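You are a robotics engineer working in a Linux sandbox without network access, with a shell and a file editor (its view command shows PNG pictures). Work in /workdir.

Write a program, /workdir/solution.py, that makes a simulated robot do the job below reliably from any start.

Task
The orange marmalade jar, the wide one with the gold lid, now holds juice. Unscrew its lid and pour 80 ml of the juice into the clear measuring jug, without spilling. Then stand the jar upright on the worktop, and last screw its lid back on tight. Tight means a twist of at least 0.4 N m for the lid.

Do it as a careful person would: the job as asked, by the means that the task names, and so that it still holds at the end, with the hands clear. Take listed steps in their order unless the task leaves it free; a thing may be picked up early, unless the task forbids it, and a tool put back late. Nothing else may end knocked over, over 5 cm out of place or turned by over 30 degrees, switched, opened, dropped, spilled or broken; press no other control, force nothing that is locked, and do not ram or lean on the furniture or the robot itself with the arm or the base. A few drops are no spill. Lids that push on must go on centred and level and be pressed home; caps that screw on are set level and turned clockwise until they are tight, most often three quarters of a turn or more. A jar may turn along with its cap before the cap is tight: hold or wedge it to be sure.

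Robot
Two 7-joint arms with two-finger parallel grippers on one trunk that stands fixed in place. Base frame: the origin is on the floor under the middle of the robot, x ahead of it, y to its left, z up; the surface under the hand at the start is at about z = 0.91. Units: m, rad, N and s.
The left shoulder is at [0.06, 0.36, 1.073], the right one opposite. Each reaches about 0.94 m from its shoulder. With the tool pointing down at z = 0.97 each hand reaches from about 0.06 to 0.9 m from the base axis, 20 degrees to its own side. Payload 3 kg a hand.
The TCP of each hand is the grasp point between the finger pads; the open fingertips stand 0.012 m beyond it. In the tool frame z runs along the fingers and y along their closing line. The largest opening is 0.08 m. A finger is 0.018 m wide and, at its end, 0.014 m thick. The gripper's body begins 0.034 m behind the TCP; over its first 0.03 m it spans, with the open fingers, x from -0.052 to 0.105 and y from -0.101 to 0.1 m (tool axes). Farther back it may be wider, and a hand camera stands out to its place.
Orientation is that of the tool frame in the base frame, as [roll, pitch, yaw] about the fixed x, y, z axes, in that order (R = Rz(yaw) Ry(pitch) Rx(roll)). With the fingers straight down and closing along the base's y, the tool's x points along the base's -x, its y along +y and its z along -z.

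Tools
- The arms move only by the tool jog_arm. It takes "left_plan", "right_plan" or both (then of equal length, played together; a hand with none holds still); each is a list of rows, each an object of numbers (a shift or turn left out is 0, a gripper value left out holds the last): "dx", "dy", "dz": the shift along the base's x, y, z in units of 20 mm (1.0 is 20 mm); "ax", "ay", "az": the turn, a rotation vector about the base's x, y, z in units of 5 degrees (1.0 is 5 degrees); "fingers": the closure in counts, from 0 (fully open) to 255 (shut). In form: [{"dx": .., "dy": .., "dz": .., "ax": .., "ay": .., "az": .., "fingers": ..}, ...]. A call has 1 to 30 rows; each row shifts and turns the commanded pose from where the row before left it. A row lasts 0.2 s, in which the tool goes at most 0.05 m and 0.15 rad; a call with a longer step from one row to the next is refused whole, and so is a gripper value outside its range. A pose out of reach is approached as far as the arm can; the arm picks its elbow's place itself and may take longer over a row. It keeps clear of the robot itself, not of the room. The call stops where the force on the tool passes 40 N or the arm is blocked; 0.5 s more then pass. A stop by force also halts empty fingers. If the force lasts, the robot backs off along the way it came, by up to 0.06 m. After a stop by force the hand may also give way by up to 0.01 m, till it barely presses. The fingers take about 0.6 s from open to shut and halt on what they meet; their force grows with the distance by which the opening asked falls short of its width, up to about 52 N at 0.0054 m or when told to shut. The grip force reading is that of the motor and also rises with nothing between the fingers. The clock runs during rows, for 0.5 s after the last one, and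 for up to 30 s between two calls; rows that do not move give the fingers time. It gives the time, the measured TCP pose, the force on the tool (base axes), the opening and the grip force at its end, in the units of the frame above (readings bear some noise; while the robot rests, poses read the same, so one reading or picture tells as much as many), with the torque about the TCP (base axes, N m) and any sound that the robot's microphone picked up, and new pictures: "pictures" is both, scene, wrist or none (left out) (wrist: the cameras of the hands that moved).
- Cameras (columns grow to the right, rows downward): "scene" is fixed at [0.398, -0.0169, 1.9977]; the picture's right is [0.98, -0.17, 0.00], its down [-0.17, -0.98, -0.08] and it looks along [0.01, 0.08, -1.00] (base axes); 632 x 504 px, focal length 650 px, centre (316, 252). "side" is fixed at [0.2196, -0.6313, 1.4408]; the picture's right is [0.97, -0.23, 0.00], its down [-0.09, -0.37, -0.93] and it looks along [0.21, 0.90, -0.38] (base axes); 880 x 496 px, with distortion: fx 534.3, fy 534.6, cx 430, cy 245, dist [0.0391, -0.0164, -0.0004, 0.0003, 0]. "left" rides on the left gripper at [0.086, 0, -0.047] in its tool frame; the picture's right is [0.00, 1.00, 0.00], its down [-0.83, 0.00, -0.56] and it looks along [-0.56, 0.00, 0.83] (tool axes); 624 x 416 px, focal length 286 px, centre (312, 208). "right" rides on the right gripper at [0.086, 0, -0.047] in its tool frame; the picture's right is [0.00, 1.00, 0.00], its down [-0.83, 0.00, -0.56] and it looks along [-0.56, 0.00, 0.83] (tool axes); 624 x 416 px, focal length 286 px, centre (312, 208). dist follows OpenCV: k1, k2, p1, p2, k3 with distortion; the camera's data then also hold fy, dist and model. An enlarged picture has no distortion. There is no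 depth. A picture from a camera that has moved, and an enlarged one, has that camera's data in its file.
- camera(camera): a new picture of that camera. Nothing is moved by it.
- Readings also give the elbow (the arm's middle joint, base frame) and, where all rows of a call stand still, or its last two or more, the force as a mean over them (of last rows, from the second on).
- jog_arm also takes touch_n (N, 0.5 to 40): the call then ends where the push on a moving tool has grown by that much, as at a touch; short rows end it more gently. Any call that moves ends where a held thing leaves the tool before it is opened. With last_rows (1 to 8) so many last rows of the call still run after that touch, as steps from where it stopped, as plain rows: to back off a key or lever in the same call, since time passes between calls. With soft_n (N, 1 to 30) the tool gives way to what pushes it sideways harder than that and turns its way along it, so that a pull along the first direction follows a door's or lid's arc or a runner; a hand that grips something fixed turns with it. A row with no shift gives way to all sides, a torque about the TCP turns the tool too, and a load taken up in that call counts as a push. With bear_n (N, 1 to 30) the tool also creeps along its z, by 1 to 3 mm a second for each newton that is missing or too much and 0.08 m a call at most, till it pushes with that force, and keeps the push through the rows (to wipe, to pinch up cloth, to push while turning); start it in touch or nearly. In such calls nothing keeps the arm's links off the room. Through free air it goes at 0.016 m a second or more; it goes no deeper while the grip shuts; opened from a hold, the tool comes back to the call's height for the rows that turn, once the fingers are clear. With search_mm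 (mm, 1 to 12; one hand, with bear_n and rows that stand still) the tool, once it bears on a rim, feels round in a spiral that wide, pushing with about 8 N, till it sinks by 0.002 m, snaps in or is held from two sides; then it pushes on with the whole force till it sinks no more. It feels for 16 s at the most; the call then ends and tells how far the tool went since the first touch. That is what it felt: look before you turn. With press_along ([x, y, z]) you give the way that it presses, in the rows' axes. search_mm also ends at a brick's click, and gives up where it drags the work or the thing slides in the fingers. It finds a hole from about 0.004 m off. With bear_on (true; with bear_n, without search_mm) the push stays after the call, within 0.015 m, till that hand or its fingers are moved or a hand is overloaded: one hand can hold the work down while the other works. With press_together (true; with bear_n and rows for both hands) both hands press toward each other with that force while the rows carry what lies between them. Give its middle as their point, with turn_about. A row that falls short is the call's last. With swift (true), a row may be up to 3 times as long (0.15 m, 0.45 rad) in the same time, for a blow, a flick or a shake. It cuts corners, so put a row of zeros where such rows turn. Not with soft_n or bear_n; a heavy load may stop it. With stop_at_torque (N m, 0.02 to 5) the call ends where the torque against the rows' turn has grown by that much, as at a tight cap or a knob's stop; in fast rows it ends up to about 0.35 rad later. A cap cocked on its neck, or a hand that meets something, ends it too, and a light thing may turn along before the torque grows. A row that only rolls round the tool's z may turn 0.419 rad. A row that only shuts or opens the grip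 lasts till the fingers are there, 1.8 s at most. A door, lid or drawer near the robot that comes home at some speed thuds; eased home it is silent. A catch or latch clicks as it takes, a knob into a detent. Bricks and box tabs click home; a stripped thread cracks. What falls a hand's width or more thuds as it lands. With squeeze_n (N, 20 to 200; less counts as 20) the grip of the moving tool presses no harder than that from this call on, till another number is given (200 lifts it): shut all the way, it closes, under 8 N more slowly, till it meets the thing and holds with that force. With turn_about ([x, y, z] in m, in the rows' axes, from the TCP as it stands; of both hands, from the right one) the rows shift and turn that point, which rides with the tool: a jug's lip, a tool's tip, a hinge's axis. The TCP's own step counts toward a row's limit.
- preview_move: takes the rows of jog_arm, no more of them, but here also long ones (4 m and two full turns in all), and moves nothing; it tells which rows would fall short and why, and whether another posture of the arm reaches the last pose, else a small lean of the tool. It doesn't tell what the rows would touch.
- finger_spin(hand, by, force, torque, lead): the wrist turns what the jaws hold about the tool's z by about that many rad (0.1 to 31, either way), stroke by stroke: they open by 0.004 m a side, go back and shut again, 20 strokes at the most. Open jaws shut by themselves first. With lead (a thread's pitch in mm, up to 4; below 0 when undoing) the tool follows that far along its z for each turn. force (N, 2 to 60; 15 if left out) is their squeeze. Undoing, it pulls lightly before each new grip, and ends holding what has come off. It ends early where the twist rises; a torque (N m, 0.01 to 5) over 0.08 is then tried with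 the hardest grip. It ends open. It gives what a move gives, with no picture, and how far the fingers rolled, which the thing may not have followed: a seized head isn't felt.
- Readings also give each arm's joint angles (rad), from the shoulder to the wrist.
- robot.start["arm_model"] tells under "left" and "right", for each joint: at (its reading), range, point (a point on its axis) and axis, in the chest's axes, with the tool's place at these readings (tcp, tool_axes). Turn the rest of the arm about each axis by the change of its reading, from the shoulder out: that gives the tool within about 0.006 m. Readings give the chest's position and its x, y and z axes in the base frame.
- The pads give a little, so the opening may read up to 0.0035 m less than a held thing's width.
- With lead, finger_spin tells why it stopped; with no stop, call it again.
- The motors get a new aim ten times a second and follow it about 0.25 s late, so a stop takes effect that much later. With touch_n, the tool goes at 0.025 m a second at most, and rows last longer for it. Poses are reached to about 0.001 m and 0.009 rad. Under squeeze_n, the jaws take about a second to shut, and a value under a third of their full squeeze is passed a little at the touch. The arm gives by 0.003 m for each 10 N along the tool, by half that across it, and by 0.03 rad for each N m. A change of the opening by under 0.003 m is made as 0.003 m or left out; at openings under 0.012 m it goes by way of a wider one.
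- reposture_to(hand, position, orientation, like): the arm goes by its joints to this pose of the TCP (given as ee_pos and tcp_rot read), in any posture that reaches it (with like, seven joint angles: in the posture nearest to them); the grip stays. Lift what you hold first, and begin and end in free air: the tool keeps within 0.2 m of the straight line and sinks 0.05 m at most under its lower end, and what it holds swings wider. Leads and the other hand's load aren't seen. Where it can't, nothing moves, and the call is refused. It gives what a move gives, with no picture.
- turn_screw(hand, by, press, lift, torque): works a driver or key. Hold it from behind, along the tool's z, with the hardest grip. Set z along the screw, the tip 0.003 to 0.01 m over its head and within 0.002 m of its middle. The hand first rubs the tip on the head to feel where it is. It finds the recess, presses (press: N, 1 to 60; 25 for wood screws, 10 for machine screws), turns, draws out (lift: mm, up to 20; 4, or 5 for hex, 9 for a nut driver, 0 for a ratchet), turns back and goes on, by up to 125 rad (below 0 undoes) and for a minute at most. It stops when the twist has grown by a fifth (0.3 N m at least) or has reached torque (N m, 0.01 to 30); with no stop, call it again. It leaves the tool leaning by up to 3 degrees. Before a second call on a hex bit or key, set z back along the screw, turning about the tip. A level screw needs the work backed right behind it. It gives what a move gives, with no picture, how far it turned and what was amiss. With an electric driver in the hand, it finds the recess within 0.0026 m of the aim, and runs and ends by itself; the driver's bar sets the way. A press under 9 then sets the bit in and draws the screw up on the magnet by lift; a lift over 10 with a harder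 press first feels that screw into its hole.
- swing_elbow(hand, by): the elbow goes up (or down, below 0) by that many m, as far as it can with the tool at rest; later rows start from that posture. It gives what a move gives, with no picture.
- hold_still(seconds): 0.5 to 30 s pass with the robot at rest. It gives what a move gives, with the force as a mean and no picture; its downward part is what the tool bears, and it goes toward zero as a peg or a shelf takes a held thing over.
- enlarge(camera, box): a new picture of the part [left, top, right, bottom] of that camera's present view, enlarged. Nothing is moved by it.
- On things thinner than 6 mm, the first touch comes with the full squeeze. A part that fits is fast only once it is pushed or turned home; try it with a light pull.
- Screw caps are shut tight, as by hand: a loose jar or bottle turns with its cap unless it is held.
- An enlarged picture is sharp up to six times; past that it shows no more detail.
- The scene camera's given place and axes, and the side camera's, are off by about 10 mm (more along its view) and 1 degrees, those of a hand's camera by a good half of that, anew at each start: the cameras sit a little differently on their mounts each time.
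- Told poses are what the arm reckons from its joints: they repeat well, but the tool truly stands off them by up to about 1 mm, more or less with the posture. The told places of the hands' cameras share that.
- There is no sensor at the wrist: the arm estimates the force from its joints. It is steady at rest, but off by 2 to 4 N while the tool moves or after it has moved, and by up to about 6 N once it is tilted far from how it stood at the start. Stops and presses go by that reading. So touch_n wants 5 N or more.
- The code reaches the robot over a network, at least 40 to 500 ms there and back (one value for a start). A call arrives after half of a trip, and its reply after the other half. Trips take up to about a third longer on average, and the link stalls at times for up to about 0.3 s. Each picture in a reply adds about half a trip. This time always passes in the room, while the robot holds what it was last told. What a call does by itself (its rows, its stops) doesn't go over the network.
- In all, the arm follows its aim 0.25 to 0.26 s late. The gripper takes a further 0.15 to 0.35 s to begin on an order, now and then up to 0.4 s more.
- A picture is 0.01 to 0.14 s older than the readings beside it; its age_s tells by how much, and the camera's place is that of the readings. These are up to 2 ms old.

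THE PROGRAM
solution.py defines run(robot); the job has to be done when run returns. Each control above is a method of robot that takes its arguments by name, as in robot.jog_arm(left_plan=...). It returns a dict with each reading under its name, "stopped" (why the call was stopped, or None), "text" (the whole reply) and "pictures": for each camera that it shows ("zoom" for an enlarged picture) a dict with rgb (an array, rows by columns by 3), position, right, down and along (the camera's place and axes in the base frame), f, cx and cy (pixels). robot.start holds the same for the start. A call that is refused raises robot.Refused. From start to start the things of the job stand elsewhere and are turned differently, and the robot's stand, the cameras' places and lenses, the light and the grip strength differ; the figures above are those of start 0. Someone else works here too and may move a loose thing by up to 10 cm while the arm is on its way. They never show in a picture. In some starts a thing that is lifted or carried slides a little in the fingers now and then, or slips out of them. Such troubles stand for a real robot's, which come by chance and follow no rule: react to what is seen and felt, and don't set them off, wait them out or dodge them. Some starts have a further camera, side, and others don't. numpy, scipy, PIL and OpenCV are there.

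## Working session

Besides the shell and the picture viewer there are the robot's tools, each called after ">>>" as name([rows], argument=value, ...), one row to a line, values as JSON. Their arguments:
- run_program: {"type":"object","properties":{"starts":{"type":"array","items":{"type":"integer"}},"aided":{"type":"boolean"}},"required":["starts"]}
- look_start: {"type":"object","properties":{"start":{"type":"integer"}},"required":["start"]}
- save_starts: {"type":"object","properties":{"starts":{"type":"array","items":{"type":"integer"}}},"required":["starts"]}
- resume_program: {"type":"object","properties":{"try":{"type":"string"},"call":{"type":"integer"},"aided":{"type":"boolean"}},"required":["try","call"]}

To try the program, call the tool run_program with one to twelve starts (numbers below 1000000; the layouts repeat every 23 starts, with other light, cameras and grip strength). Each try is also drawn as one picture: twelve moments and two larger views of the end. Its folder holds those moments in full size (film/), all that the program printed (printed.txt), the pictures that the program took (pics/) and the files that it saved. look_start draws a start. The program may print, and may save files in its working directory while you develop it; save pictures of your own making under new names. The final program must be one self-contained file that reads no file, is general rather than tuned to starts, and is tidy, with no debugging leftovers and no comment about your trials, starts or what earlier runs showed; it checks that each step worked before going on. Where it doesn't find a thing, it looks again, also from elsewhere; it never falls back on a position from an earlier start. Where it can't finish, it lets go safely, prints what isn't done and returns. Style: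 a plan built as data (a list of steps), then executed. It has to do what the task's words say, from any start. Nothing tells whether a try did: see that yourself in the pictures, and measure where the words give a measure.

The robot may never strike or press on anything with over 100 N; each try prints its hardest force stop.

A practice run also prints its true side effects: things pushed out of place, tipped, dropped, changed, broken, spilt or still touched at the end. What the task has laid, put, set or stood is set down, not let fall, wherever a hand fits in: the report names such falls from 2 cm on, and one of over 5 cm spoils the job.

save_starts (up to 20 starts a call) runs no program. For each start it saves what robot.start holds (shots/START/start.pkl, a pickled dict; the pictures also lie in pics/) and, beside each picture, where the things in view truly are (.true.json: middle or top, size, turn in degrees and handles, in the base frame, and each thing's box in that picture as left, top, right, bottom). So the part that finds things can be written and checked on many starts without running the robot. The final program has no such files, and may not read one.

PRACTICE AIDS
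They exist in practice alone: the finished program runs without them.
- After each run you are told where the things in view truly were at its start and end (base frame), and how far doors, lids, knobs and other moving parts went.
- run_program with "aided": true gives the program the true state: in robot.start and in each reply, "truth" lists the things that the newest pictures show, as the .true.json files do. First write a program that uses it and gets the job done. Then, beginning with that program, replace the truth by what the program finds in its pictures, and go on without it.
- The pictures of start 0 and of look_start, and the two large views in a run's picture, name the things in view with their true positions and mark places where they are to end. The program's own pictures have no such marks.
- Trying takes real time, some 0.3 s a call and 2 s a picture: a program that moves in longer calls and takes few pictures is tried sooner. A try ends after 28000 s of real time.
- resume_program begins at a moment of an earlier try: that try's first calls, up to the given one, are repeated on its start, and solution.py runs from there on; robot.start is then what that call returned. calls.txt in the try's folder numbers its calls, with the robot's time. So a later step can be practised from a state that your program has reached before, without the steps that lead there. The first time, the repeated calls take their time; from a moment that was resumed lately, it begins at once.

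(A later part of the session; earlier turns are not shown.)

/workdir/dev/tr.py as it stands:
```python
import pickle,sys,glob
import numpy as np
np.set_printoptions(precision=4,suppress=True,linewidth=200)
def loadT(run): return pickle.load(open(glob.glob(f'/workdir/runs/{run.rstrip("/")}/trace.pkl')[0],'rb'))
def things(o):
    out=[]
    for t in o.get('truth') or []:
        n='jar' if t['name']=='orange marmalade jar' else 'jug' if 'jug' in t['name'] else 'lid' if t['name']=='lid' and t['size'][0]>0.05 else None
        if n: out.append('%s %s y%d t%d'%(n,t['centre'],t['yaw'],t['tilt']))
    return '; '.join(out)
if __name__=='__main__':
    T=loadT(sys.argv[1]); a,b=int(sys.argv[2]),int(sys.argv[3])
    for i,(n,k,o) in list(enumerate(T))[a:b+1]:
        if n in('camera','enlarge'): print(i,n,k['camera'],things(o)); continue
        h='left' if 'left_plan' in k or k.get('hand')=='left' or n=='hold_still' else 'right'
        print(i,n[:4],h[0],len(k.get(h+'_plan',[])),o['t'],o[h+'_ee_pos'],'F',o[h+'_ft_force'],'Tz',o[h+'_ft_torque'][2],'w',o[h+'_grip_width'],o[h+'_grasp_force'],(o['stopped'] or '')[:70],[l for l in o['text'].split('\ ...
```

>>> run_program(starts=[260,261,262,263,264,265,266,267,268,269,270,271])

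```text
start 260: the program ran to its end; ended at 360 s after 178 calls; force stops 0; side effects: none; picture: runs/056_start260/film.png
truly, at the start (base frame, m): orange marmalade jar middle [0.658, -0.111, 0.961], turned 74.0 degrees; measuring jug middle [0.41, 0.117, 0.982], turned -140.0 degrees; main worktop top [0.79, 0.086, 0.91], turned 90.0 degrees; lid middle [0.665, -0.215, 1.004], turned 110.0 degrees; lid middle [0.658, -0.111, 1.009], turned 74.0 degrees; spice jar middle [0.665, -0.215, 0.96], turned 110.0 degrees
truly, at the end (base frame, m): orange marmalade jar middle [0.512, -0.12, 0.961], turned 73.0 degrees; measuring jug middle [0.41, 0.117, 0.982], turned -140.0 degrees; main worktop top [0.79, 0.086, 0.91], turned 90.0 degrees; lid middle [0.512, -0.12, 1.01], turned 80.0 degrees; lid middle [0.665, -0.215, 1.004], turned 110.0 degrees; spice jar middle [0.665, -0.215, 0.96], turned 110.0 degrees; blender rotor middle [0.743, -0.146, 0.942], turned to 0.0 degrees (shut 0.0, open 360.0); blender plug middle [0.68, 0.147, 0.978], turned 0.0 degrees; salt shaker middle [0.75, -0.285, 0.954], turned 90.0 degrees
truly, parts that move: blender rotor turns from 0 (shut) to 360 (open) degrees: 0 at the start, 0 to 0 on the way, 0 at the end; blender button slides from 0 (shut) to 3 (open) mm: -0 at the start, -0 to -0 on the way, -0 at the end; front right burner knob turns from 0 (shut) to 245 (open) degrees: 230 at the start, 230 to 230 on the way, 230 at the end
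Done: 81 ml poured, and the jar is shut.

start 261: the program ran to its end; ended at 246 s after 145 calls; force stops 0; side effects: jam jar tipped; spilled 130 ml or g; something was spilt; picture: runs/056_start261/film.png
truly, at the start (base frame, m): orange marmalade jar middle [0.55, -0.035, 0.961], turned 154.0 degrees; measuring jug middle [0.315, 0.3, 0.982], turned -39.0 degrees; main worktop top [0.69, 0.136, 0.91], turned 90.0 degrees; lid middle [0.55, -0.035, 1.009], turned 154.0 degrees; lid middle [0.565, -0.284, 1.004], turned 110.0 degrees; blender rotor middle [0.643, -0.096, 0.942], turned to 0.0 degrees (shut 0.0, open 360.0); spice jar middle [0.565, -0.284, 0.96], turned 110.0 degrees; blender plug middle [0.58, 0.197, 0.978], turned 0.0 degrees; salt shaker middle [0.65, -0.354, 0.954], turned 90.0 degrees
truly, at the end (base frame, m): orange marmalade jar middle [0.433, -0.009, 0.946], turned -169.0 degrees; measuring jug middle [0.315, 0.3, 0.982], turned -39.0 degrees; main worktop top [0.69, 0.136, 0.91], turned 90.0 degrees; lid middle [0.565, -0.284, 1.004], turned 110.0 degrees; spice jar middle [0.565, -0.284, 0.96], turned 110.0 degrees; blender rotor middle [0.643, -0.096, 0.942], turned to 0.0 degrees (shut 0.0, open 360.0); lid middle [0.453, -0.348, 0.917], turned -94.0 degrees; blender plug middle [0.58, 0.197, 0.978], turned 0.0 degrees; front right burner knob middle [0.567, -0.565, 0.926], turned to 230.0 degrees (shut 0.0, open 245.0); salt shaker middle [0.65, -0.354, 0.954], turned 90.0 degrees
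truly, parts that move: blender rotor turns from 0 (shut) to 360 (open) degrees: 0 at the start, 0 to 0 on the way, 0 at the end; blender button slides from 0 (shut) to 3 (open) mm: -0 at the start, -0 to -0 on the way, -0 at the end; front right burner knob turns from 0 (shut) to 245 (open) degrees: 230 at the start, 230 to 230 on the way, 230 at the end
Could not make room round the jar: the right hand did not get to [ 0.549 -0.034  1.039] (stopped in row 3 (right hand): the held thing left the tool; the commanded pose is now the measured one).
Could not pour 80 ml into the jug: the left hand did not get to [ 0.445 -0.086  1.136] (stopped in row 10 (left hand): the held thing left the tool; the commanded pose is now the measured one).
Could not pour 80 ml into the jug: the jar does not stand where it was.
Could not pour 80 ml into the jug: the jar does not stand where it was.
Could not pour 80 ml into the jug: the jar does not stand where it was.
Could not pour 80 ml into the jug: the jar does not stand where it was.
Could not pour 80 ml into the jug: the jar does not stand where it was.
Giving up: the jar does not stand where it was. Not done: pour 80 ml into the jug; stand the jar upright; screw the lid on tight; take the hands away

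start 262: the program ran to its end; ended at 374 s after 170 calls; force stops 0; side effects: none; picture: runs/056_start262/film.png
truly, at the start (base frame, m): orange marmalade jar middle [0.349, -0.02, 0.961], turned 155.0 degrees; measuring jug middle [0.388, 0.538, 0.982], turned 64.0 degrees; main worktop top [0.69, 0.186, 0.91], turned 90.0 degrees; lid middle [0.565, -0.119, 1.004], turned 110.0 degrees; lid middle [0.349, -0.02, 1.009], turned 155.0 degrees; spice jar middle [0.565, -0.119, 0.96], turned 110.0 degrees; blender rotor middle [0.643, -0.046, 0.942], turned to 0.0 degrees (shut 0.0, open 360.0); salt shaker middle [0.65, -0.189, 0.954], turned 90.0 degrees
truly, at the end (base frame, m): orange marmalade jar middle [0.35, -0.015, 0.961], turned 162.0 degrees; measuring jug middle [0.388, 0.538, 0.982], turned 64.0 degrees; main worktop top [0.69, 0.186, 0.91], turned 90.0 degrees; lid middle [0.35, -0.015, 1.009], turned 159.0 degrees; lid middle [0.565, -0.119, 1.004], turned 110.0 degrees; spice jar middle [0.565, -0.119, 0.96], turned 110.0 degrees; blender rotor middle [0.643, -0.046, 0.942], turned to 0.0 degrees (shut 0.0, open 360.0); blender plug middle [0.58, 0.247, 0.978], turned 0.0 degrees; front right burner knob middle [0.567, -0.515, 0.926], turned to 230.0 degrees (shut 0.0, open 245.0); back right burner knob middle [0.567, -0.615, 0.926], turned to 0.0 degrees (shut 0.0, open 245.0); salt shaker middle [0.65, -0.189, 0.954], turned 90.0 degrees
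truly, parts that move: blender rotor turns from 0 (shut) to 360 (open) degrees: 0 at the start, 0 to 0 on the way, 0 at the end; front right burner knob turns from 0 (shut) to 245 (open) degrees: 230 at the start, 230 to 230 on the way, 230 at the end; back right burner knob turns from 0 (shut) to 245 (open) degrees: 0 at the start, 0 to 0 on the way, 0 at the end; dial turns from 0 (shut) to 355 (open) degrees: 0 at the start, 0 to 0 on the way, 0 at the end
Done: 77 ml poured, and the jar is shut.

start 263: the program ran to its end; ended at 364 s after 193 calls; force stops 0; side effects: none; picture: runs/056_start263/film.png
truly, at the start (base frame, m): orange marmalade jar middle [0.419, -0.161, 0.961], turned -67.0 degrees; measuring jug middle [0.402, 0.183, 0.982], turned 54.0 degrees; main worktop top [0.69, 0.186, 0.91], turned 90.0 degrees; blender plug middle [0.58, 0.247, 0.978], turned 0.0 degrees; lid middle [0.419, -0.161, 1.009], turned -67.0 degrees; lid middle [0.674, -0.28, 1.004], turned 110.0 degrees; blender rotor middle [0.643, -0.046, 0.942], turned to 0.0 degrees (shut 0.0, open 360.0); spice jar middle [0.674, -0.28, 0.96], turned 110.0 degrees
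truly, at the end (base frame, m): orange marmalade jar middle [0.361, -0.212, 0.961], turned -66.0 degrees; measuring jug middle [0.402, 0.183, 0.982], turned 54.0 degrees; main worktop top [0.69, 0.186, 0.91], turned 90.0 degrees; lid middle [0.361, -0.212, 1.009], turned 22.0 degrees; lid middle [0.674, -0.28, 1.004], turned 110.0 degrees; blender rotor middle [0.643, -0.046, 0.942], turned to 0.0 degrees (shut 0.0, open 360.0); front right burner knob middle [0.567, -0.515, 0.926], turned to 230.0 degrees (shut 0.0, open 245.0); spice jar middle [0.674, -0.28, 0.96], turned 110.0 degrees; back right burner knob middle [0.567, -0.615, 0.926], turned to 0.0 degrees (shut 0.0, open 245.0)
truly, parts that move: blender rotor turns from 0 (shut) to 360 (open) degrees: 0 at the start, 0 to 0 on the way, 0 at the end; front right burner knob turns from 0 (shut) to 245 (open) degrees: 230 at the start, 230 to 230 on the way, 230 at the end; back right burner knob turns from 0 (shut) to 245 (open) degrees: 0 at the start, 0 to 0 on the way, 0 at the end
Done: 82 ml poured, and the jar is shut.

start 264: the program ran to its end; ended at 403 s after 193 calls; force stops 0; side effects: none; picture: runs/056_start264/film.png
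truly, at the start (base frame, m): orange marmalade jar middle [0.275, -0.057, 0.961], turned -105.0 degrees; measuring jug middle [0.323, 0.103, 0.982], turned -21.0 degrees; main worktop top [0.69, 0.186, 0.91], turned 90.0 degrees; blender plug middle [0.58, 0.247, 0.978], turned 0.0 degrees; lid middle [0.565, -0.223, 1.004], turned 110.0 degrees; spice jar middle [0.565, -0.223, 0.96], turned 110.0 degrees; lid middle [0.275, -0.057, 1.009], turned -105.0 degrees
truly, at the end (base frame, m): orange marmalade jar middle [0.3, -0.123, 0.961], turned -108.0 degrees; measuring jug middle [0.323, 0.103, 0.982], turned -21.0 degrees; main worktop top [0.69, 0.186, 0.91], turned 90.0 degrees; lid middle [0.3, -0.123, 1.01], turned -10.0 degrees; lid middle [0.565, -0.223, 1.004], turned 110.0 degrees; spice jar middle [0.565, -0.223, 0.96], turned 110.0 degrees; front right burner knob middle [0.567, -0.515, 0.926], turned to 230.0 degrees (shut 0.0, open 245.0); back right burner knob middle [0.567, -0.615, 0.926], turned to 0.0 degrees (shut 0.0, open 245.0)
truly, parts that move: blender rotor turns from 0 (shut) to 360 (open) degrees: 0 at the start, 0 to 0 on the way, 0 at the end; front right burner knob turns from 0 (shut) to 245 (open) degrees: 230 at the start, 230 to 230 on the way, 230 at the end; back right burner knob turns from 0 (shut) to 245 (open) degrees: 0 at the start, 0 to 0 on the way, 0 at the end
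Done: 78 ml poured, and the jar is shut.

start 265: the program ran to its end; ended at 383 s after 189 calls; force stops 0; side effects: none; picture: runs/056_start265/film.png
truly, at the start (base frame, m): orange marmalade jar middle [0.427, -0.165, 0.961], turned 28.0 degrees; measuring jug middle [0.365, 0.248, 0.982], turned 28.0 degrees; main worktop top [0.74, 0.136, 0.91], turned 90.0 degrees; lid middle [0.427, -0.165, 1.009], turned 28.0 degrees; lid middle [0.615, -0.384, 1.004], turned 110.0 degrees; spice jar middle [0.615, -0.384, 0.96], turned 110.0 degrees; blender plug middle [0.63, 0.197, 0.978], turned 0.0 degrees
truly, at the end (base frame, m): orange marmalade jar middle [0.387, -0.123, 0.961], turned 29.0 degrees; measuring jug middle [0.365, 0.248, 0.982], turned 28.0 degrees; main worktop top [0.74, 0.136, 0.91], turned 90.0 degrees; lid middle [0.387, -0.123, 1.01], turned 36.0 degrees; lid middle [0.615, -0.384, 1.004], turned 110.0 degrees; blender rotor middle [0.693, -0.096, 0.942], turned to 0.0 degrees (shut 0.0, open 360.0); spice jar middle [0.615, -0.384, 0.96], turned 110.0 degrees
truly, parts that move: blender rotor turns from 0 (shut) to 360 (open) degrees: 0 at the start, 0 to 0 on the way, 0 at the end; front right burner knob turns from 0 (shut) to 245 (open) degrees: 230 at the start, 230 to 230 on the way, 230 at the end
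Done: 80 ml poured, and the jar is shut.

start 266: the program ran to its end; ended at 337 s after 164 calls; force stops 0; side effects: none; picture: runs/056_start266/film.png
truly, at the start (base frame, m): orange marmalade jar middle [0.274, -0.198, 0.961], turned 119.0 degrees; measuring jug middle [0.36, 0.351, 0.982], turned 85.0 degrees; main worktop top [0.69, 0.186, 0.91], turned 90.0 degrees; blender plug middle [0.58, 0.247, 0.978], turned 0.0 degrees; lid middle [0.663, -0.28, 1.004], turned 110.0 degrees; lid middle [0.274, -0.198, 1.009], turned 119.0 degrees; spice jar middle [0.663, -0.28, 0.96], turned 110.0 degrees
truly, at the end (base frame, m): orange marmalade jar middle [0.352, -0.145, 0.961], turned 132.0 degrees; measuring jug middle [0.36, 0.351, 0.982], turned 85.0 degrees; main worktop top [0.69, 0.186, 0.91], turned 90.0 degrees; lid middle [0.452, -0.23, 0.917], turned 50.0 degrees; front right burner knob middle [0.567, -0.515, 0.926], turned to 230.0 degrees (shut 0.0, open 245.0); blender rotor middle [0.643, -0.046, 0.942], turned to 0.0 degrees (shut 0.0, open 360.0); lid middle [0.663, -0.28, 1.004], turned 110.0 degrees; back right burner knob middle [0.567, -0.615, 0.926], turned to 0.0 degrees (shut 0.0, open 245.0)
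truly, parts that move: blender rotor turns from 0 (shut) to 360 (open) degrees: 0 at the start, 0 to 0 on the way, 0 at the end; front right burner knob turns from 0 (shut) to 245 (open) degrees: 230 at the start, 230 to 230 on the way, 230 at the end; back right burner knob turns from 0 (shut) to 245 (open) degrees: 0 at the start, 0 to 0 on the way, 0 at the end; dial turns from 0 (shut) to 355 (open) degrees: 0 at the start, 0 to 0 on the way, 0 at the end
Could not make room round the jar: the right hand did not get to [ 0.274 -0.198  1.039] (stopped in row 3 (right hand): the held thing left the tool; the commanded pose is now the measured one).
Could not pour 80 ml into the jug: the rim is not to be seen where it was.
Could not pour 80 ml into the jug: the rim is not to be seen where it was.
Could not pour 80 ml into the jug: the rim is not to be seen where it was.
Could not pour 80 ml into the jug: the rim is not to be seen where it was.
Could not pour 80 ml into the jug: the rim is not to be seen where it was.
Could not pour 80 ml into the jug: the rim is not to be seen where it was.
Giving up: the rim is not to be seen where it was. Not done: pour 80 ml into the jug; stand the jar upright; screw the lid on tight; take the hands away

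start 267: the program ran to its end; ended at 334 s after 171 calls; force stops 0; side effects: none; picture: runs/056_start267/film.png
truly, at the start (base frame, m): orange marmalade jar middle [0.39, -0.144, 0.961], turned -5.0 degrees; measuring jug middle [0.513, 0.113, 0.982], turned 25.0 degrees; main worktop top [0.79, -0.014, 0.91], turned 90.0 degrees; lid middle [0.665, -0.312, 1.004], turned 110.0 degrees; spice jar middle [0.665, -0.312, 0.96], turned 110.0 degrees; blender rotor middle [0.743, -0.246, 0.942], turned to 0.0 degrees (shut 0.0, open 360.0); salt shaker middle [0.75, -0.382, 0.954], turned 90.0 degrees; lid middle [0.39, -0.144, 1.009], turned -5.0 degrees
truly, at the end (base frame, m): orange marmalade jar middle [0.389, -0.144, 0.961], turned -13.0 degrees; measuring jug middle [0.513, 0.113, 0.982], turned 25.0 degrees; main worktop top [0.79, -0.014, 0.91], turned 90.0 degrees; lid middle [0.389, -0.144, 1.01], turned 3.0 degrees; lid middle [0.665, -0.312, 1.004], turned 110.0 degrees; spice jar middle [0.665, -0.312, 0.96], turned 110.0 degrees; blender plug middle [0.68, 0.047, 0.978], turned 0.0 degrees
truly, parts that move: blender rotor turns from 0 (shut) to 360 (open) degrees: 0 at the start, 0 to 0 on the way, 0 at the end; dial turns from 0 (shut) to 355 (open) degrees: 0 at the start, 0 to 0 on the way, 0 at the end
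Done: 80 ml poured, and the jar is shut.

start 268: the program ran to its end; ended at 363 s after 170 calls; force stops 0; side effects: none; picture: runs/056_start268/film.png
truly, at the start (base frame, m): orange marmalade jar middle [0.484, 0.02, 0.961], turned -49.0 degrees; measuring jug middle [0.331, 0.339, 0.982], turned 60.0 degrees; main worktop top [0.69, 0.186, 0.91], turned 90.0 degrees; lid middle [0.484, 0.02, 1.009], turned -49.0 degrees; lid middle [0.481, -0.28, 1.004], turned 110.0 degrees; blender plug middle [0.58, 0.247, 0.978], turned 0.0 degrees; spice jar middle [0.481, -0.28, 0.96], turned 110.0 degrees; blender rotor middle [0.643, -0.046, 0.942], turned to 0.0 degrees (shut 0.0, open 360.0); salt shaker middle [0.566, -0.35, 0.954], turned 90.0 degrees
truly, at the end (base frame, m): orange marmalade jar middle [0.485, 0.02, 0.961], turned -43.0 degrees; measuring jug middle [0.331, 0.339, 0.982], turned 60.0 degrees; main worktop top [0.69, 0.186, 0.91], turned 90.0 degrees; lid middle [0.485, 0.02, 1.01], turned 44.0 degrees; blender rotor middle [0.643, -0.046, 0.942], turned to 0.0 degrees (shut 0.0, open 360.0); blender plug middle [0.58, 0.247, 0.978], turned 0.0 degrees; lid middle [0.481, -0.28, 1.004], turned 110.0 degrees; spice jar middle [0.481, -0.28, 0.96], turned 110.0 degrees; salt shaker middle [0.566, -0.35, 0.954], turned 90.0 degrees; front right burner knob middle [0.567, -0.515, 0.926], turned to 230.0 degrees (shut 0.0, open 245.0)
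truly, parts that move: blender rotor turns from 0 (shut) to 360 (open) degrees: 0 at the start, 0 to 0 on the way, 0 at the end; front right burner knob turns from 0 (shut) to 245 (open) degrees: 230 at the start, 230 to 230 on the way, 230 at the end; blender button slides from 0 (shut) to 3 (open) mm: -0 at the start, -0 to -0 on the way, -0 at the end; dial turns from 0 (shut) to 355 (open) degrees: 0 at the start, 0 to 0 on the way, 0 at the end
Done: 77 ml poured, and the jar is shut.

start 269: the program ran to its end; ended at 330 s after 176 calls; force stops 0; side effects: none; picture: runs/056_start269/film.png
truly, at the start (base frame, m): orange marmalade jar middle [0.384, -0.036, 0.961], turned 2.0 degrees; measuring jug middle [0.49, 0.178, 0.982], turned 180.0 degrees; main worktop top [0.74, 0.186, 0.91], turned 90.0 degrees; lid middle [0.384, -0.036, 1.009], turned 2.0 degrees; lid middle [0.615, -0.218, 1.004], turned 110.0 degrees; blender plug middle [0.63, 0.247, 0.978], turned 0.0 degrees; spice jar middle [0.615, -0.218, 0.96], turned 110.0 degrees
truly, at the end (base frame, m): orange marmalade jar middle [0.384, -0.04, 0.961], turned 4.0 degrees; measuring jug middle [0.49, 0.178, 0.982], turned 180.0 degrees; main worktop top [0.74, 0.186, 0.91], turned 90.0 degrees; lid middle [0.384, -0.04, 1.009], turned 91.0 degrees; lid middle [0.615, -0.218, 1.004], turned 110.0 degrees; spice jar middle [0.615, -0.218, 0.96], turned 110.0 degrees; blender rotor middle [0.693, -0.046, 0.942], turned to 0.0 degrees (shut 0.0, open 360.0); blender plug middle [0.63, 0.247, 0.978], turned 0.0 degrees; front right burner knob middle [0.617, -0.515, 0.926], turned to 230.0 degrees (shut 0.0, open 245.0)
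truly, parts that move: front right burner knob turns from 0 (shut) to 245 (open) degrees: 230 at the start, 230 to 230 on the way, 230 at the end; blender rotor turns from 0 (shut) to 360 (open) degrees: 0 at the start, 0 to 0 on the way, 0 at the end
Done: 80 ml poured, and the jar is shut.

start 270: the program ran to its end; ended at 252 s after 123 calls; force stops 0; side effects: none; picture: runs/056_start270/film.png
truly, at the start (base frame, m): orange marmalade jar middle [0.494, 0.095, 0.961], turned -141.0 degrees; measuring jug middle [0.351, 0.343, 0.982], turned -67.0 degrees; main worktop top [0.69, 0.186, 0.91], turned 90.0 degrees; lid middle [0.494, 0.095, 1.009], turned -142.0 degrees; lid middle [0.565, -0.161, 1.004], turned 110.0 degrees; spice jar middle [0.565, -0.161, 0.96], turned 110.0 degrees; blender rotor middle [0.643, -0.046, 0.942], turned to 0.0 degrees (shut 0.0, open 360.0); blender plug middle [0.58, 0.247, 0.978], turned 0.0 degrees; salt shaker middle [0.65, -0.231, 0.954], turned 90.0 degrees
truly, at the end (base frame, m): orange marmalade jar middle [0.451, 0.062, 0.961], turned -140.0 degrees; measuring jug middle [0.351, 0.343, 0.982], turned -67.0 degrees; main worktop top [0.69, 0.186, 0.91], turned 90.0 degrees; lid middle [0.395, -0.136, 0.917], turned 122.0 degrees; lid middle [0.565, -0.161, 1.004], turned 110.0 degrees; blender plug middle [0.58, 0.247, 0.978], turned 0.0 degrees; spice jar middle [0.565, -0.161, 0.96], turned 110.0 degrees; blender rotor middle [0.643, -0.046, 0.942], turned to 0.0 degrees (shut 0.0, open 360.0); front right burner knob middle [0.567, -0.515, 0.926], turned to 230.0 degrees (shut 0.0, open 245.0); salt shaker middle [0.65, -0.231, 0.954], turned 90.0 degrees
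truly, parts that move: blender rotor turns from 0 (shut) to 360 (open) degrees: 0 at the start, 0 to 0 on the way, 0 at the end; blender button slides from 0 (shut) to 3 (open) mm: -0 at the start, -0 to -0 on the way, -0 at the end; front right burner knob turns from 0 (shut) to 245 (open) degrees: 230 at the start, 230 to 230 on the way, 230 at the end
Could not pour 80 ml into the jug: the rim is not to be seen where it was.
Could not pour 80 ml into the jug: the rim is not to be seen where it was.
Could not pour 80 ml into the jug: the rim is not to be seen where it was.
Could not pour 80 ml into the jug: the rim is not to be seen where it was.
Could not pour 80 ml into the jug: the rim is not to be seen where it was.
Could not pour 80 ml into the jug: the rim is not to be seen where it was.
Giving up: the rim is not to be seen where it was. Not done: pour 80 ml into the jug; stand the jar upright; screw the lid on tight; take the hands away

start 271: the program ran to its end; ended at 374 s after 189 calls; force stops 0; side effects: none; picture: runs/056_start271/film.png
truly, at the start (base frame, m): orange marmalade jar middle [0.329, -0.02, 0.961], turned -61.0 degrees; measuring jug middle [0.352, 0.158, 0.982], turned -23.0 degrees; main worktop top [0.74, 0.136, 0.91], turned 90.0 degrees; lid middle [0.329, -0.02, 1.009], turned -61.0 degrees; lid middle [0.615, -0.249, 1.004], turned 110.0 degrees; blender plug middle [0.63, 0.197, 0.978], turned 0.0 degrees
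truly, at the end (base frame, m): orange marmalade jar middle [0.356, -0.08, 0.961], turned -55.0 degrees; measuring jug middle [0.352, 0.158, 0.982], turned -23.0 degrees; main worktop top [0.74, 0.136, 0.91], turned 90.0 degrees; lid middle [0.356, -0.08, 1.009], turned -59.0 degrees; lid middle [0.615, -0.249, 1.004], turned 110.0 degrees; spice jar middle [0.615, -0.249, 0.96], turned 110.0 degrees; blender rotor middle [0.693, -0.096, 0.942], turned to 0.0 degrees (shut 0.0, open 360.0)
truly, parts that move: blender rotor turns from 0 (shut) to 360 (open) degrees: 0 at the start, 0 to 0 on the way, 0 at the end; front right burner knob turns from 0 (shut) to 245 (open) degrees: 230 at the start, 230 to 230 on the way, 230 at the end
Could not make room round the jar: the right hand did not get to [ 0.36  -0.09   1.038] (stopped in row 6 (right hand): the held thing left the tool; the commanded pose is now the measured one).
Done: 78 ml poured, and the jar is shut.
```

```bash
cd /workdir; for s in 266 270 261; do echo $s; ls runs/056_start$s/pics | tr '\n' ' '; echo; done; sed -n 200,260p src/b_vision.py
```

```text
266
000_left.json 000_left.png 000_right.json 000_right.png 000_scene.json 000_scene.png 000_side.json 000_side.png 001_left.json 001_left.png 002_right.json 002_right.png 006_left.json 006_left.png 007_right.json 007_right.png 010_left.json 010_left.png 011_right.json 011_right.png 016_right.json 016_right.png 018_right.json 018_right.png 031_left.json 031_left.png 032_right.json 032_right.png 036_left.json 036_left.png 037_right.json 037_right.png 041_right.json 041_right.png 044_right.json 044_right.png 055_right.json 055_right.png 062_left.json 062_left.png 065_left.json 065_left.png 067_left.json 067_left.png 072_left.json 072_left.png 075_right.json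 075_right.png 077_right.json 077_right.png 125_left.json 125_left.png 129_left.json 129_left.png 132_left.json 132_left.png 139_left.json 139_left.png 144_left.json 144_left.png 146_left.json 146_left.png 149_left.json 149_left.png 152_left.json 152_left.png 156_left.json 156_left.png 158_left.json 158_left.png 167_left.json 167_left.png 169_left.json 169_left.png 177_left.json 177_left.png 180_left.json 180_left.png 183_left.json 183_left.png 185_left.json 185_left.png 187_left.json 187_left.png 193_left.json 193_left.png 
270
000_left.json 000_left.png 000_right.json 000_right.png 000_scene.json 000_scene.png 000_side.json 000_side.png 001_left.json 001_left.png 002_right.json 002_right.png 006_left.json 006_left.png 007_right.json 007_right.png 011_left.json 011_left.png 012_right.json 012_right.png 016_right.json 016_right.png 018_right.json 018_right.png 029_right.json 029_right.png 037_left.json 037_left.png 040_left.json 040_left.png 042_left.json 042_left.png 047_left.json 047_left.png 050_right.json 050_right.png 052_right.json 052_right.png 102_left.json 102_left.png 105_left.json 105_left.png 108_left.json 108_left.png 116_left.json 116_left.png 120_left.json 120_left.png 125_left.json 125_left.png 129_left.json 129_left.png 134_left.json 134_left.png 138_left.json 138_left.png 144_left.json 144_left.png 
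261
000_left.json 000_left.png 000_right.json 000_right.png 000_scene.json 000_scene.png 000_side.json 000_side.png 001_left.json 001_left.png 002_right.json 002_right.png 005_left.json 005_left.png 007_right.json 007_right.png 010_left.json 010_left.png 011_right.json 011_right.png 015_right.json 015_right.png 017_right.json 017_right.png 031_left.json 031_left.png 032_right.json 032_right.png 035_left.json 035_left.png 036_right.json 036_right.png 040_right.json 040_right.png 042_right.json 042_right.png 054_right.json 054_right.png 061_left.json 061_left.png 064_left.json 064_left.png 066_left.json 066_left.png 071_left.json 071_left.png 074_right.json 074_right.png 076_right.json 076_right.png 118_left.json 118_left.png 122_left.json 122_left.png 125_left.json 125_left.png 131_left.json 131_left.png 133_left.json 133_left.png 135_left.json 135_left.png 140_left.json 140_left.png 142_left.json 142_left.png 144_left.json 144_left.png 148_left.json 148_left.png 151_left.json 151_left.png 153_left.json 153_left.png 157_left.json 157_left.png 159_left.json 159_left.png 162_left.json 162_left.png 166_left.json 166_left.png 168_left.json 168_left.png 170_left.json 170_left.png 
def upward_normals(pixels):
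    """The unit normals of an arc that runs across the picture, towards its top."""
    normals = np.gradient(pixels, axis=0)[:, ::-1] * [1, -1]
    return -normals * (np.sign(normals[:, 1]) / length(normals))[:, None]


def rim_outline(view, top, axes):
    """The open jar's edges as seen from behind: the dark rim's outer one afar, its inner one nearby,
    and the upper one of the dark band that the shoulder makes on the far wall.
    """
    out = ring(1.0, count=90)
    sides = np.r_[np.ones(90), -np.ones(90)]
    out, sides = (part[np.r_[out[:, 0] > -0.25, out[:, 0] < -0.2]] for part in (np.vstack([out, out]), sides))
    middle, along = top + RIM_RADIUS * out @ axes.T, np.cross(UP, out) @ axes.T
    across = np.cross(middle - view.place, along)
    pixels = view.project(middle + RIM_BEAD * across * (sides / length(across))[:, None])
    normals = (view.project(middle + 1e-4 * along) - view.project(middle))[:, ::-1] * [1, -1]
    normals *= (np.sign(((pixels - view.project(middle)) * normals).sum(axis=1)) / length(normals))[:, None]
    band = view.project(top + (BAND_RADIUS * heading(np.linspace(-0.55, 0.55, 24)) - BAND_DEPTH * UP) @ axes.T)
    return np.vstack([pixels, band]), np.vstack([normals, upward_normals(band)])


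def jar_pose(tcp, tool, seat):
    """The middle of the rim and the axes of a held jar; seat is (ahead, left, up, pitch) in the hand."""
    return tcp + tool @ LEVEL @ seat[:3], tool @ LEVEL @ turned([0, seat[3], 0])


def find_seat(view, guess, play):
    """How the open jar sits before the hand (see jar_pose), each number within its play of the guess; or None.

    The glass shows many lines side by side, so fits from several starts compete.
    """
    def outline(seat):
        return rim_outline(view, *jar_pose(view.tcp, view.tool, seat))

    def best_fit(starts, searches=((3, 3), (8, 5, 4, 3))):
        fits = [fit_edges(view.grey, outline, start, np.array([0.003, 0.003, 0.003, 0.02]), reaches, 0.06)
                for start in starts for reaches in searches]
        return fits[edge_scores(view.grey, (outline(seat) for seat, _ in fits), 1.5).argmax()]

    seat, share = best_fit([guess])
    if share < 0.8:
        ranges = [np.linspace(-most, most, min(2 * round(most / step) + 1, 49))
                  for most, step in zip(play, (0.001, 0.001, 0.001, 0.1))]
        starts = guess + np.stack(np.meshgrid(*ranges), -1).reshape(-1, 4)
        scores = edge_scores(view.grey, map(outline, starts), 2.0)
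        seat, share = best_fit([seat, *starts[scores.argsort()[-4:]]])
    DBG[:] = seat, share
    if share < 0.58:
        return None
    return best_fit(seat + np.outer(range(4), WIDER_RIM), [(2, 2, 2, 2, 2)])[0]


def rim_is_at(view, seat):
    """Whether the view shows the held jar in that seat, rather than a little further in or out."""
    seats = seat + np.outer([0, -0.001, 0.0015], [1, 0, 0, 0])
    scores = edge_scores(view.grey, (rim_outline(view, *jar_pose(view.tcp, view.tool, at)) for at in seats), 2.0)
    debug('still', scores)
    return scores[0] > max(0.07, *scores[1:])
```

View /workdir/runs/056_start270/film.png

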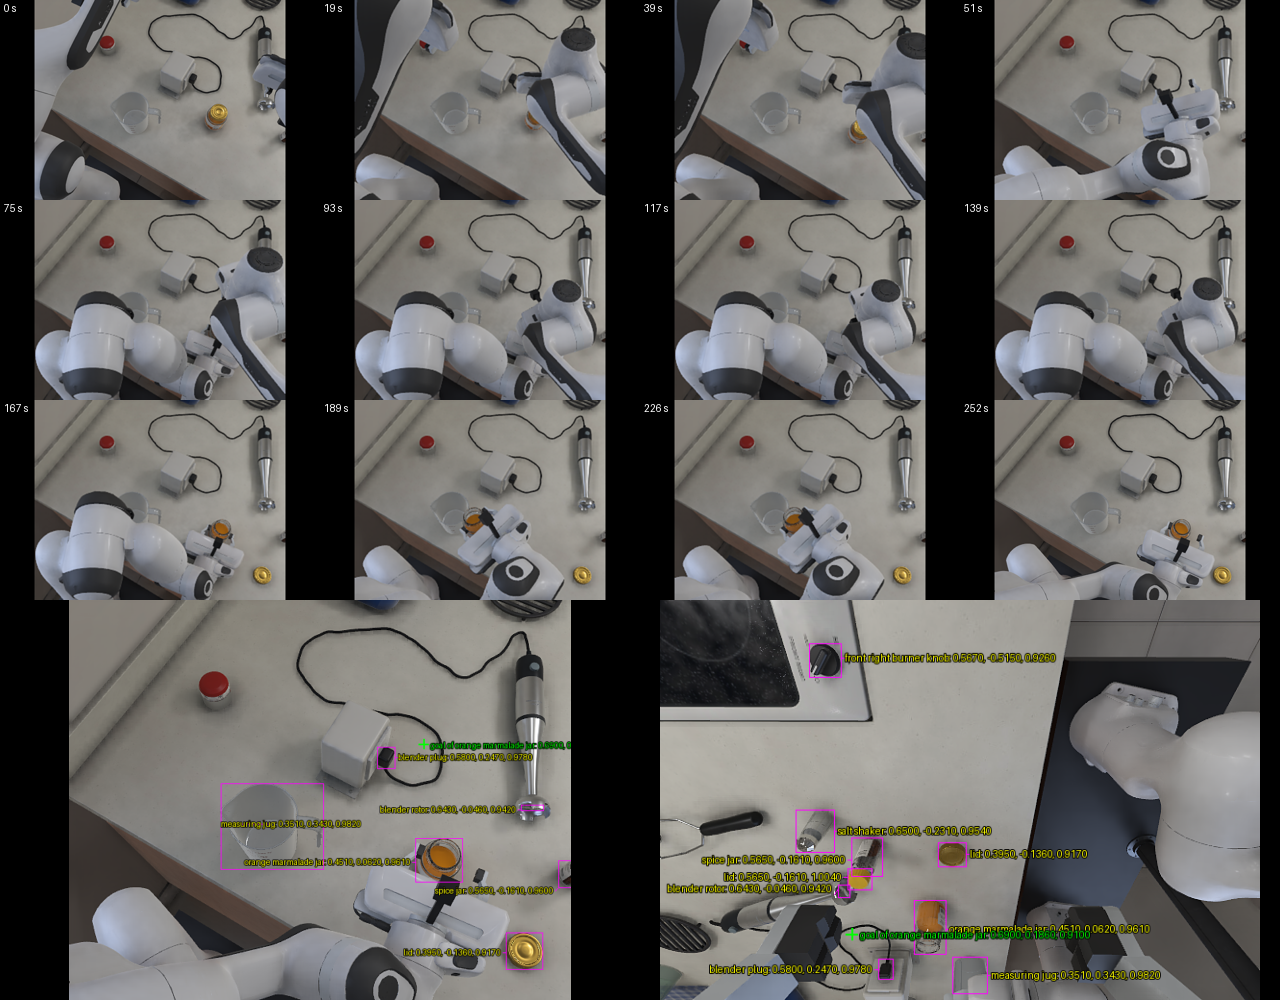

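```bash
cd /workdir; python3 - <<'E'
import cv2,numpy as np
def m(s,ids,out):
    ims=[]
    for i in ids:
        im=cv2.imread(f'runs/056_start{s}/pics/{i:03d}_left.png'); cv2.putText(im,f'{s}:{i}',(5,22),0,0.8,(0,0,255),2); ims.append(im)
    cv2.imwrite(out,np.vstack([np.hstack(ims[i:i+3]) for i in range(0,len(ims),3)]))
m(270,[108,116,120,125,138,144],'/tmp/a270.png')
m(266,[132,139,144,146,149,152,156,158,167,169,177,180],'/tmp/a266.png')
E
cat dev/t68.py; cat dev/common.py; cat dev/t73.py
```

```text
from t57 import *
debug=lambda *a:None
def V(f,mount):
    p,j=pic(f); axes=np.array([j['right'],j['down'],j['along']]).T; tool=Rotation.from_matrix(axes@CAMERA_AXES.T).as_matrix(); tcp=np.array(j['position'])-tool@CAMERA_AT
    return View(p,tcp,tool,mount)
if __name__=='__main__':
  for run in sys.argv[1:]:
    fs,mount=lastviews(run); seat=standing_seat(POUR_DEPTH); print(run)
    for f in fs[4:]:
        v=V(f,mount); h=v.tcp[2]-WORKTOP; dip=math.degrees(math.atan2(-v.tool[2,2],v.tool[2,0]))
        if h<0.18 or dip<8 or h>0.4: continue
        still=edge_scores(v.grey,[rim_outline(v,*jar_pose(v.tcp,v.tool,seat))],2.0)[0]
        s=find_seat(v,seat,HELD_PLAY); sh=DBG[1]
        if s is None: print(f[-12:],'dip %.1f'%dip,'none still %.2f'%still); continue
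        top,axes=jar_pose(v.tcp,v.tool,s); ml=None
        if dip<52: seat=s; ml=measure_juice(v,top,axes)
        print(f[-12:],'dip %.1f'%dip,'seat',np.round(1000*s,1),'%.2f'%sh,'still %.2f'%still,'ml',ml and round(ml,1),round(DBG[1],2))
import sys,glob
src=''.join(open(f).read() for f in sorted(glob.glob('/workdir/src/[a-e]_*.py')))
exec(compile(src,'src','exec'))
from tr import loadT
np.set_printoptions(precision=4,suppress=True,linewidth=200)
def views(run):
    """yield (index, hand, View, reply) for all hand-camera pictures in a trace"""
    T=loadT(run); rd=dict(T[0][2]); 
    mount={h:measure_mount(rd['pictures'][h],rd[h+'_grip_width'])[0] for h in('left','right')}
    out={}
    for i,(n,k,o) in enumerate(T):
        rd.update(o)
        if n in('camera','enlarge') and k['camera'] in mount:
            h=k['camera']; p=o['pictures'][h if n=='camera' else 'zoom']
            v=View(p,np.array(rd[h+'_ee_pos']),Rotation.from_euler('xyz',rd[h+'_tcp_rot']).as_matrix(),mount[h]); v.hand=h; v.reply=o; v.rd=dict(rd)
            out[i]=v
    return out
def truth(o,name):
    for t in o.get('truth') or []:
        if name=='jar' and t['name']=='orange marmalade jar' or name=='jug' and 'jug' in t['name'] or name=='lid' and t['name']=='lid' and t['size'][0]>0.05: return t
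def save(name,img): cv2.imwrite(name,np.clip(img,0,255).astype(np.uint8)[...,::-1] if img.ndim==3 else np.clip(img,0,255).astype(np.uint8))
from t71 import *
import common
sc=[]
common.debug=lambda *a: sc.append(a[1])
res=[]
for run,i,s,a,b in S:
    v=un(s); ok=rim_is_at(v,a); p0,n=rim_outline(v,*jar_pose(v.tcp,v.tool,a)); p1=rim_outline(v,*jar_pose(v.tcp,v.tool,b))[0]
    res.append((ok,np.sqrt(np.mean(((p1-p0)*n).sum(1)**2)),sc[-1][0]-sc[-1][1:].max(),run,i,1000*(b-a)[3]))
print('flagged',[(r[3][4:],r[4],round(r[1],1),round(r[5])) for r in res if not r[0]])
print('still margins',np.sort([r[2] for r in res if r[1]<1])[:8].round(3),sum(r[1]<1 for r in res))
bad=[]
for run,i,s,a in G:
    v=un(s)
    if measure_juice(v,*jar_pose(v.tcp,v.tool,a)) is None: bad.append((run[4:],i,round(DBG[1],2),round(DBG[2])))
print(len(G),bad)
for ml in (100,120,130,150,175,200,230): print(ml,round(math.degrees(tilt_for_gauging(ml))+18),round(math.degrees(tilt_that_keeps(ml))))
```

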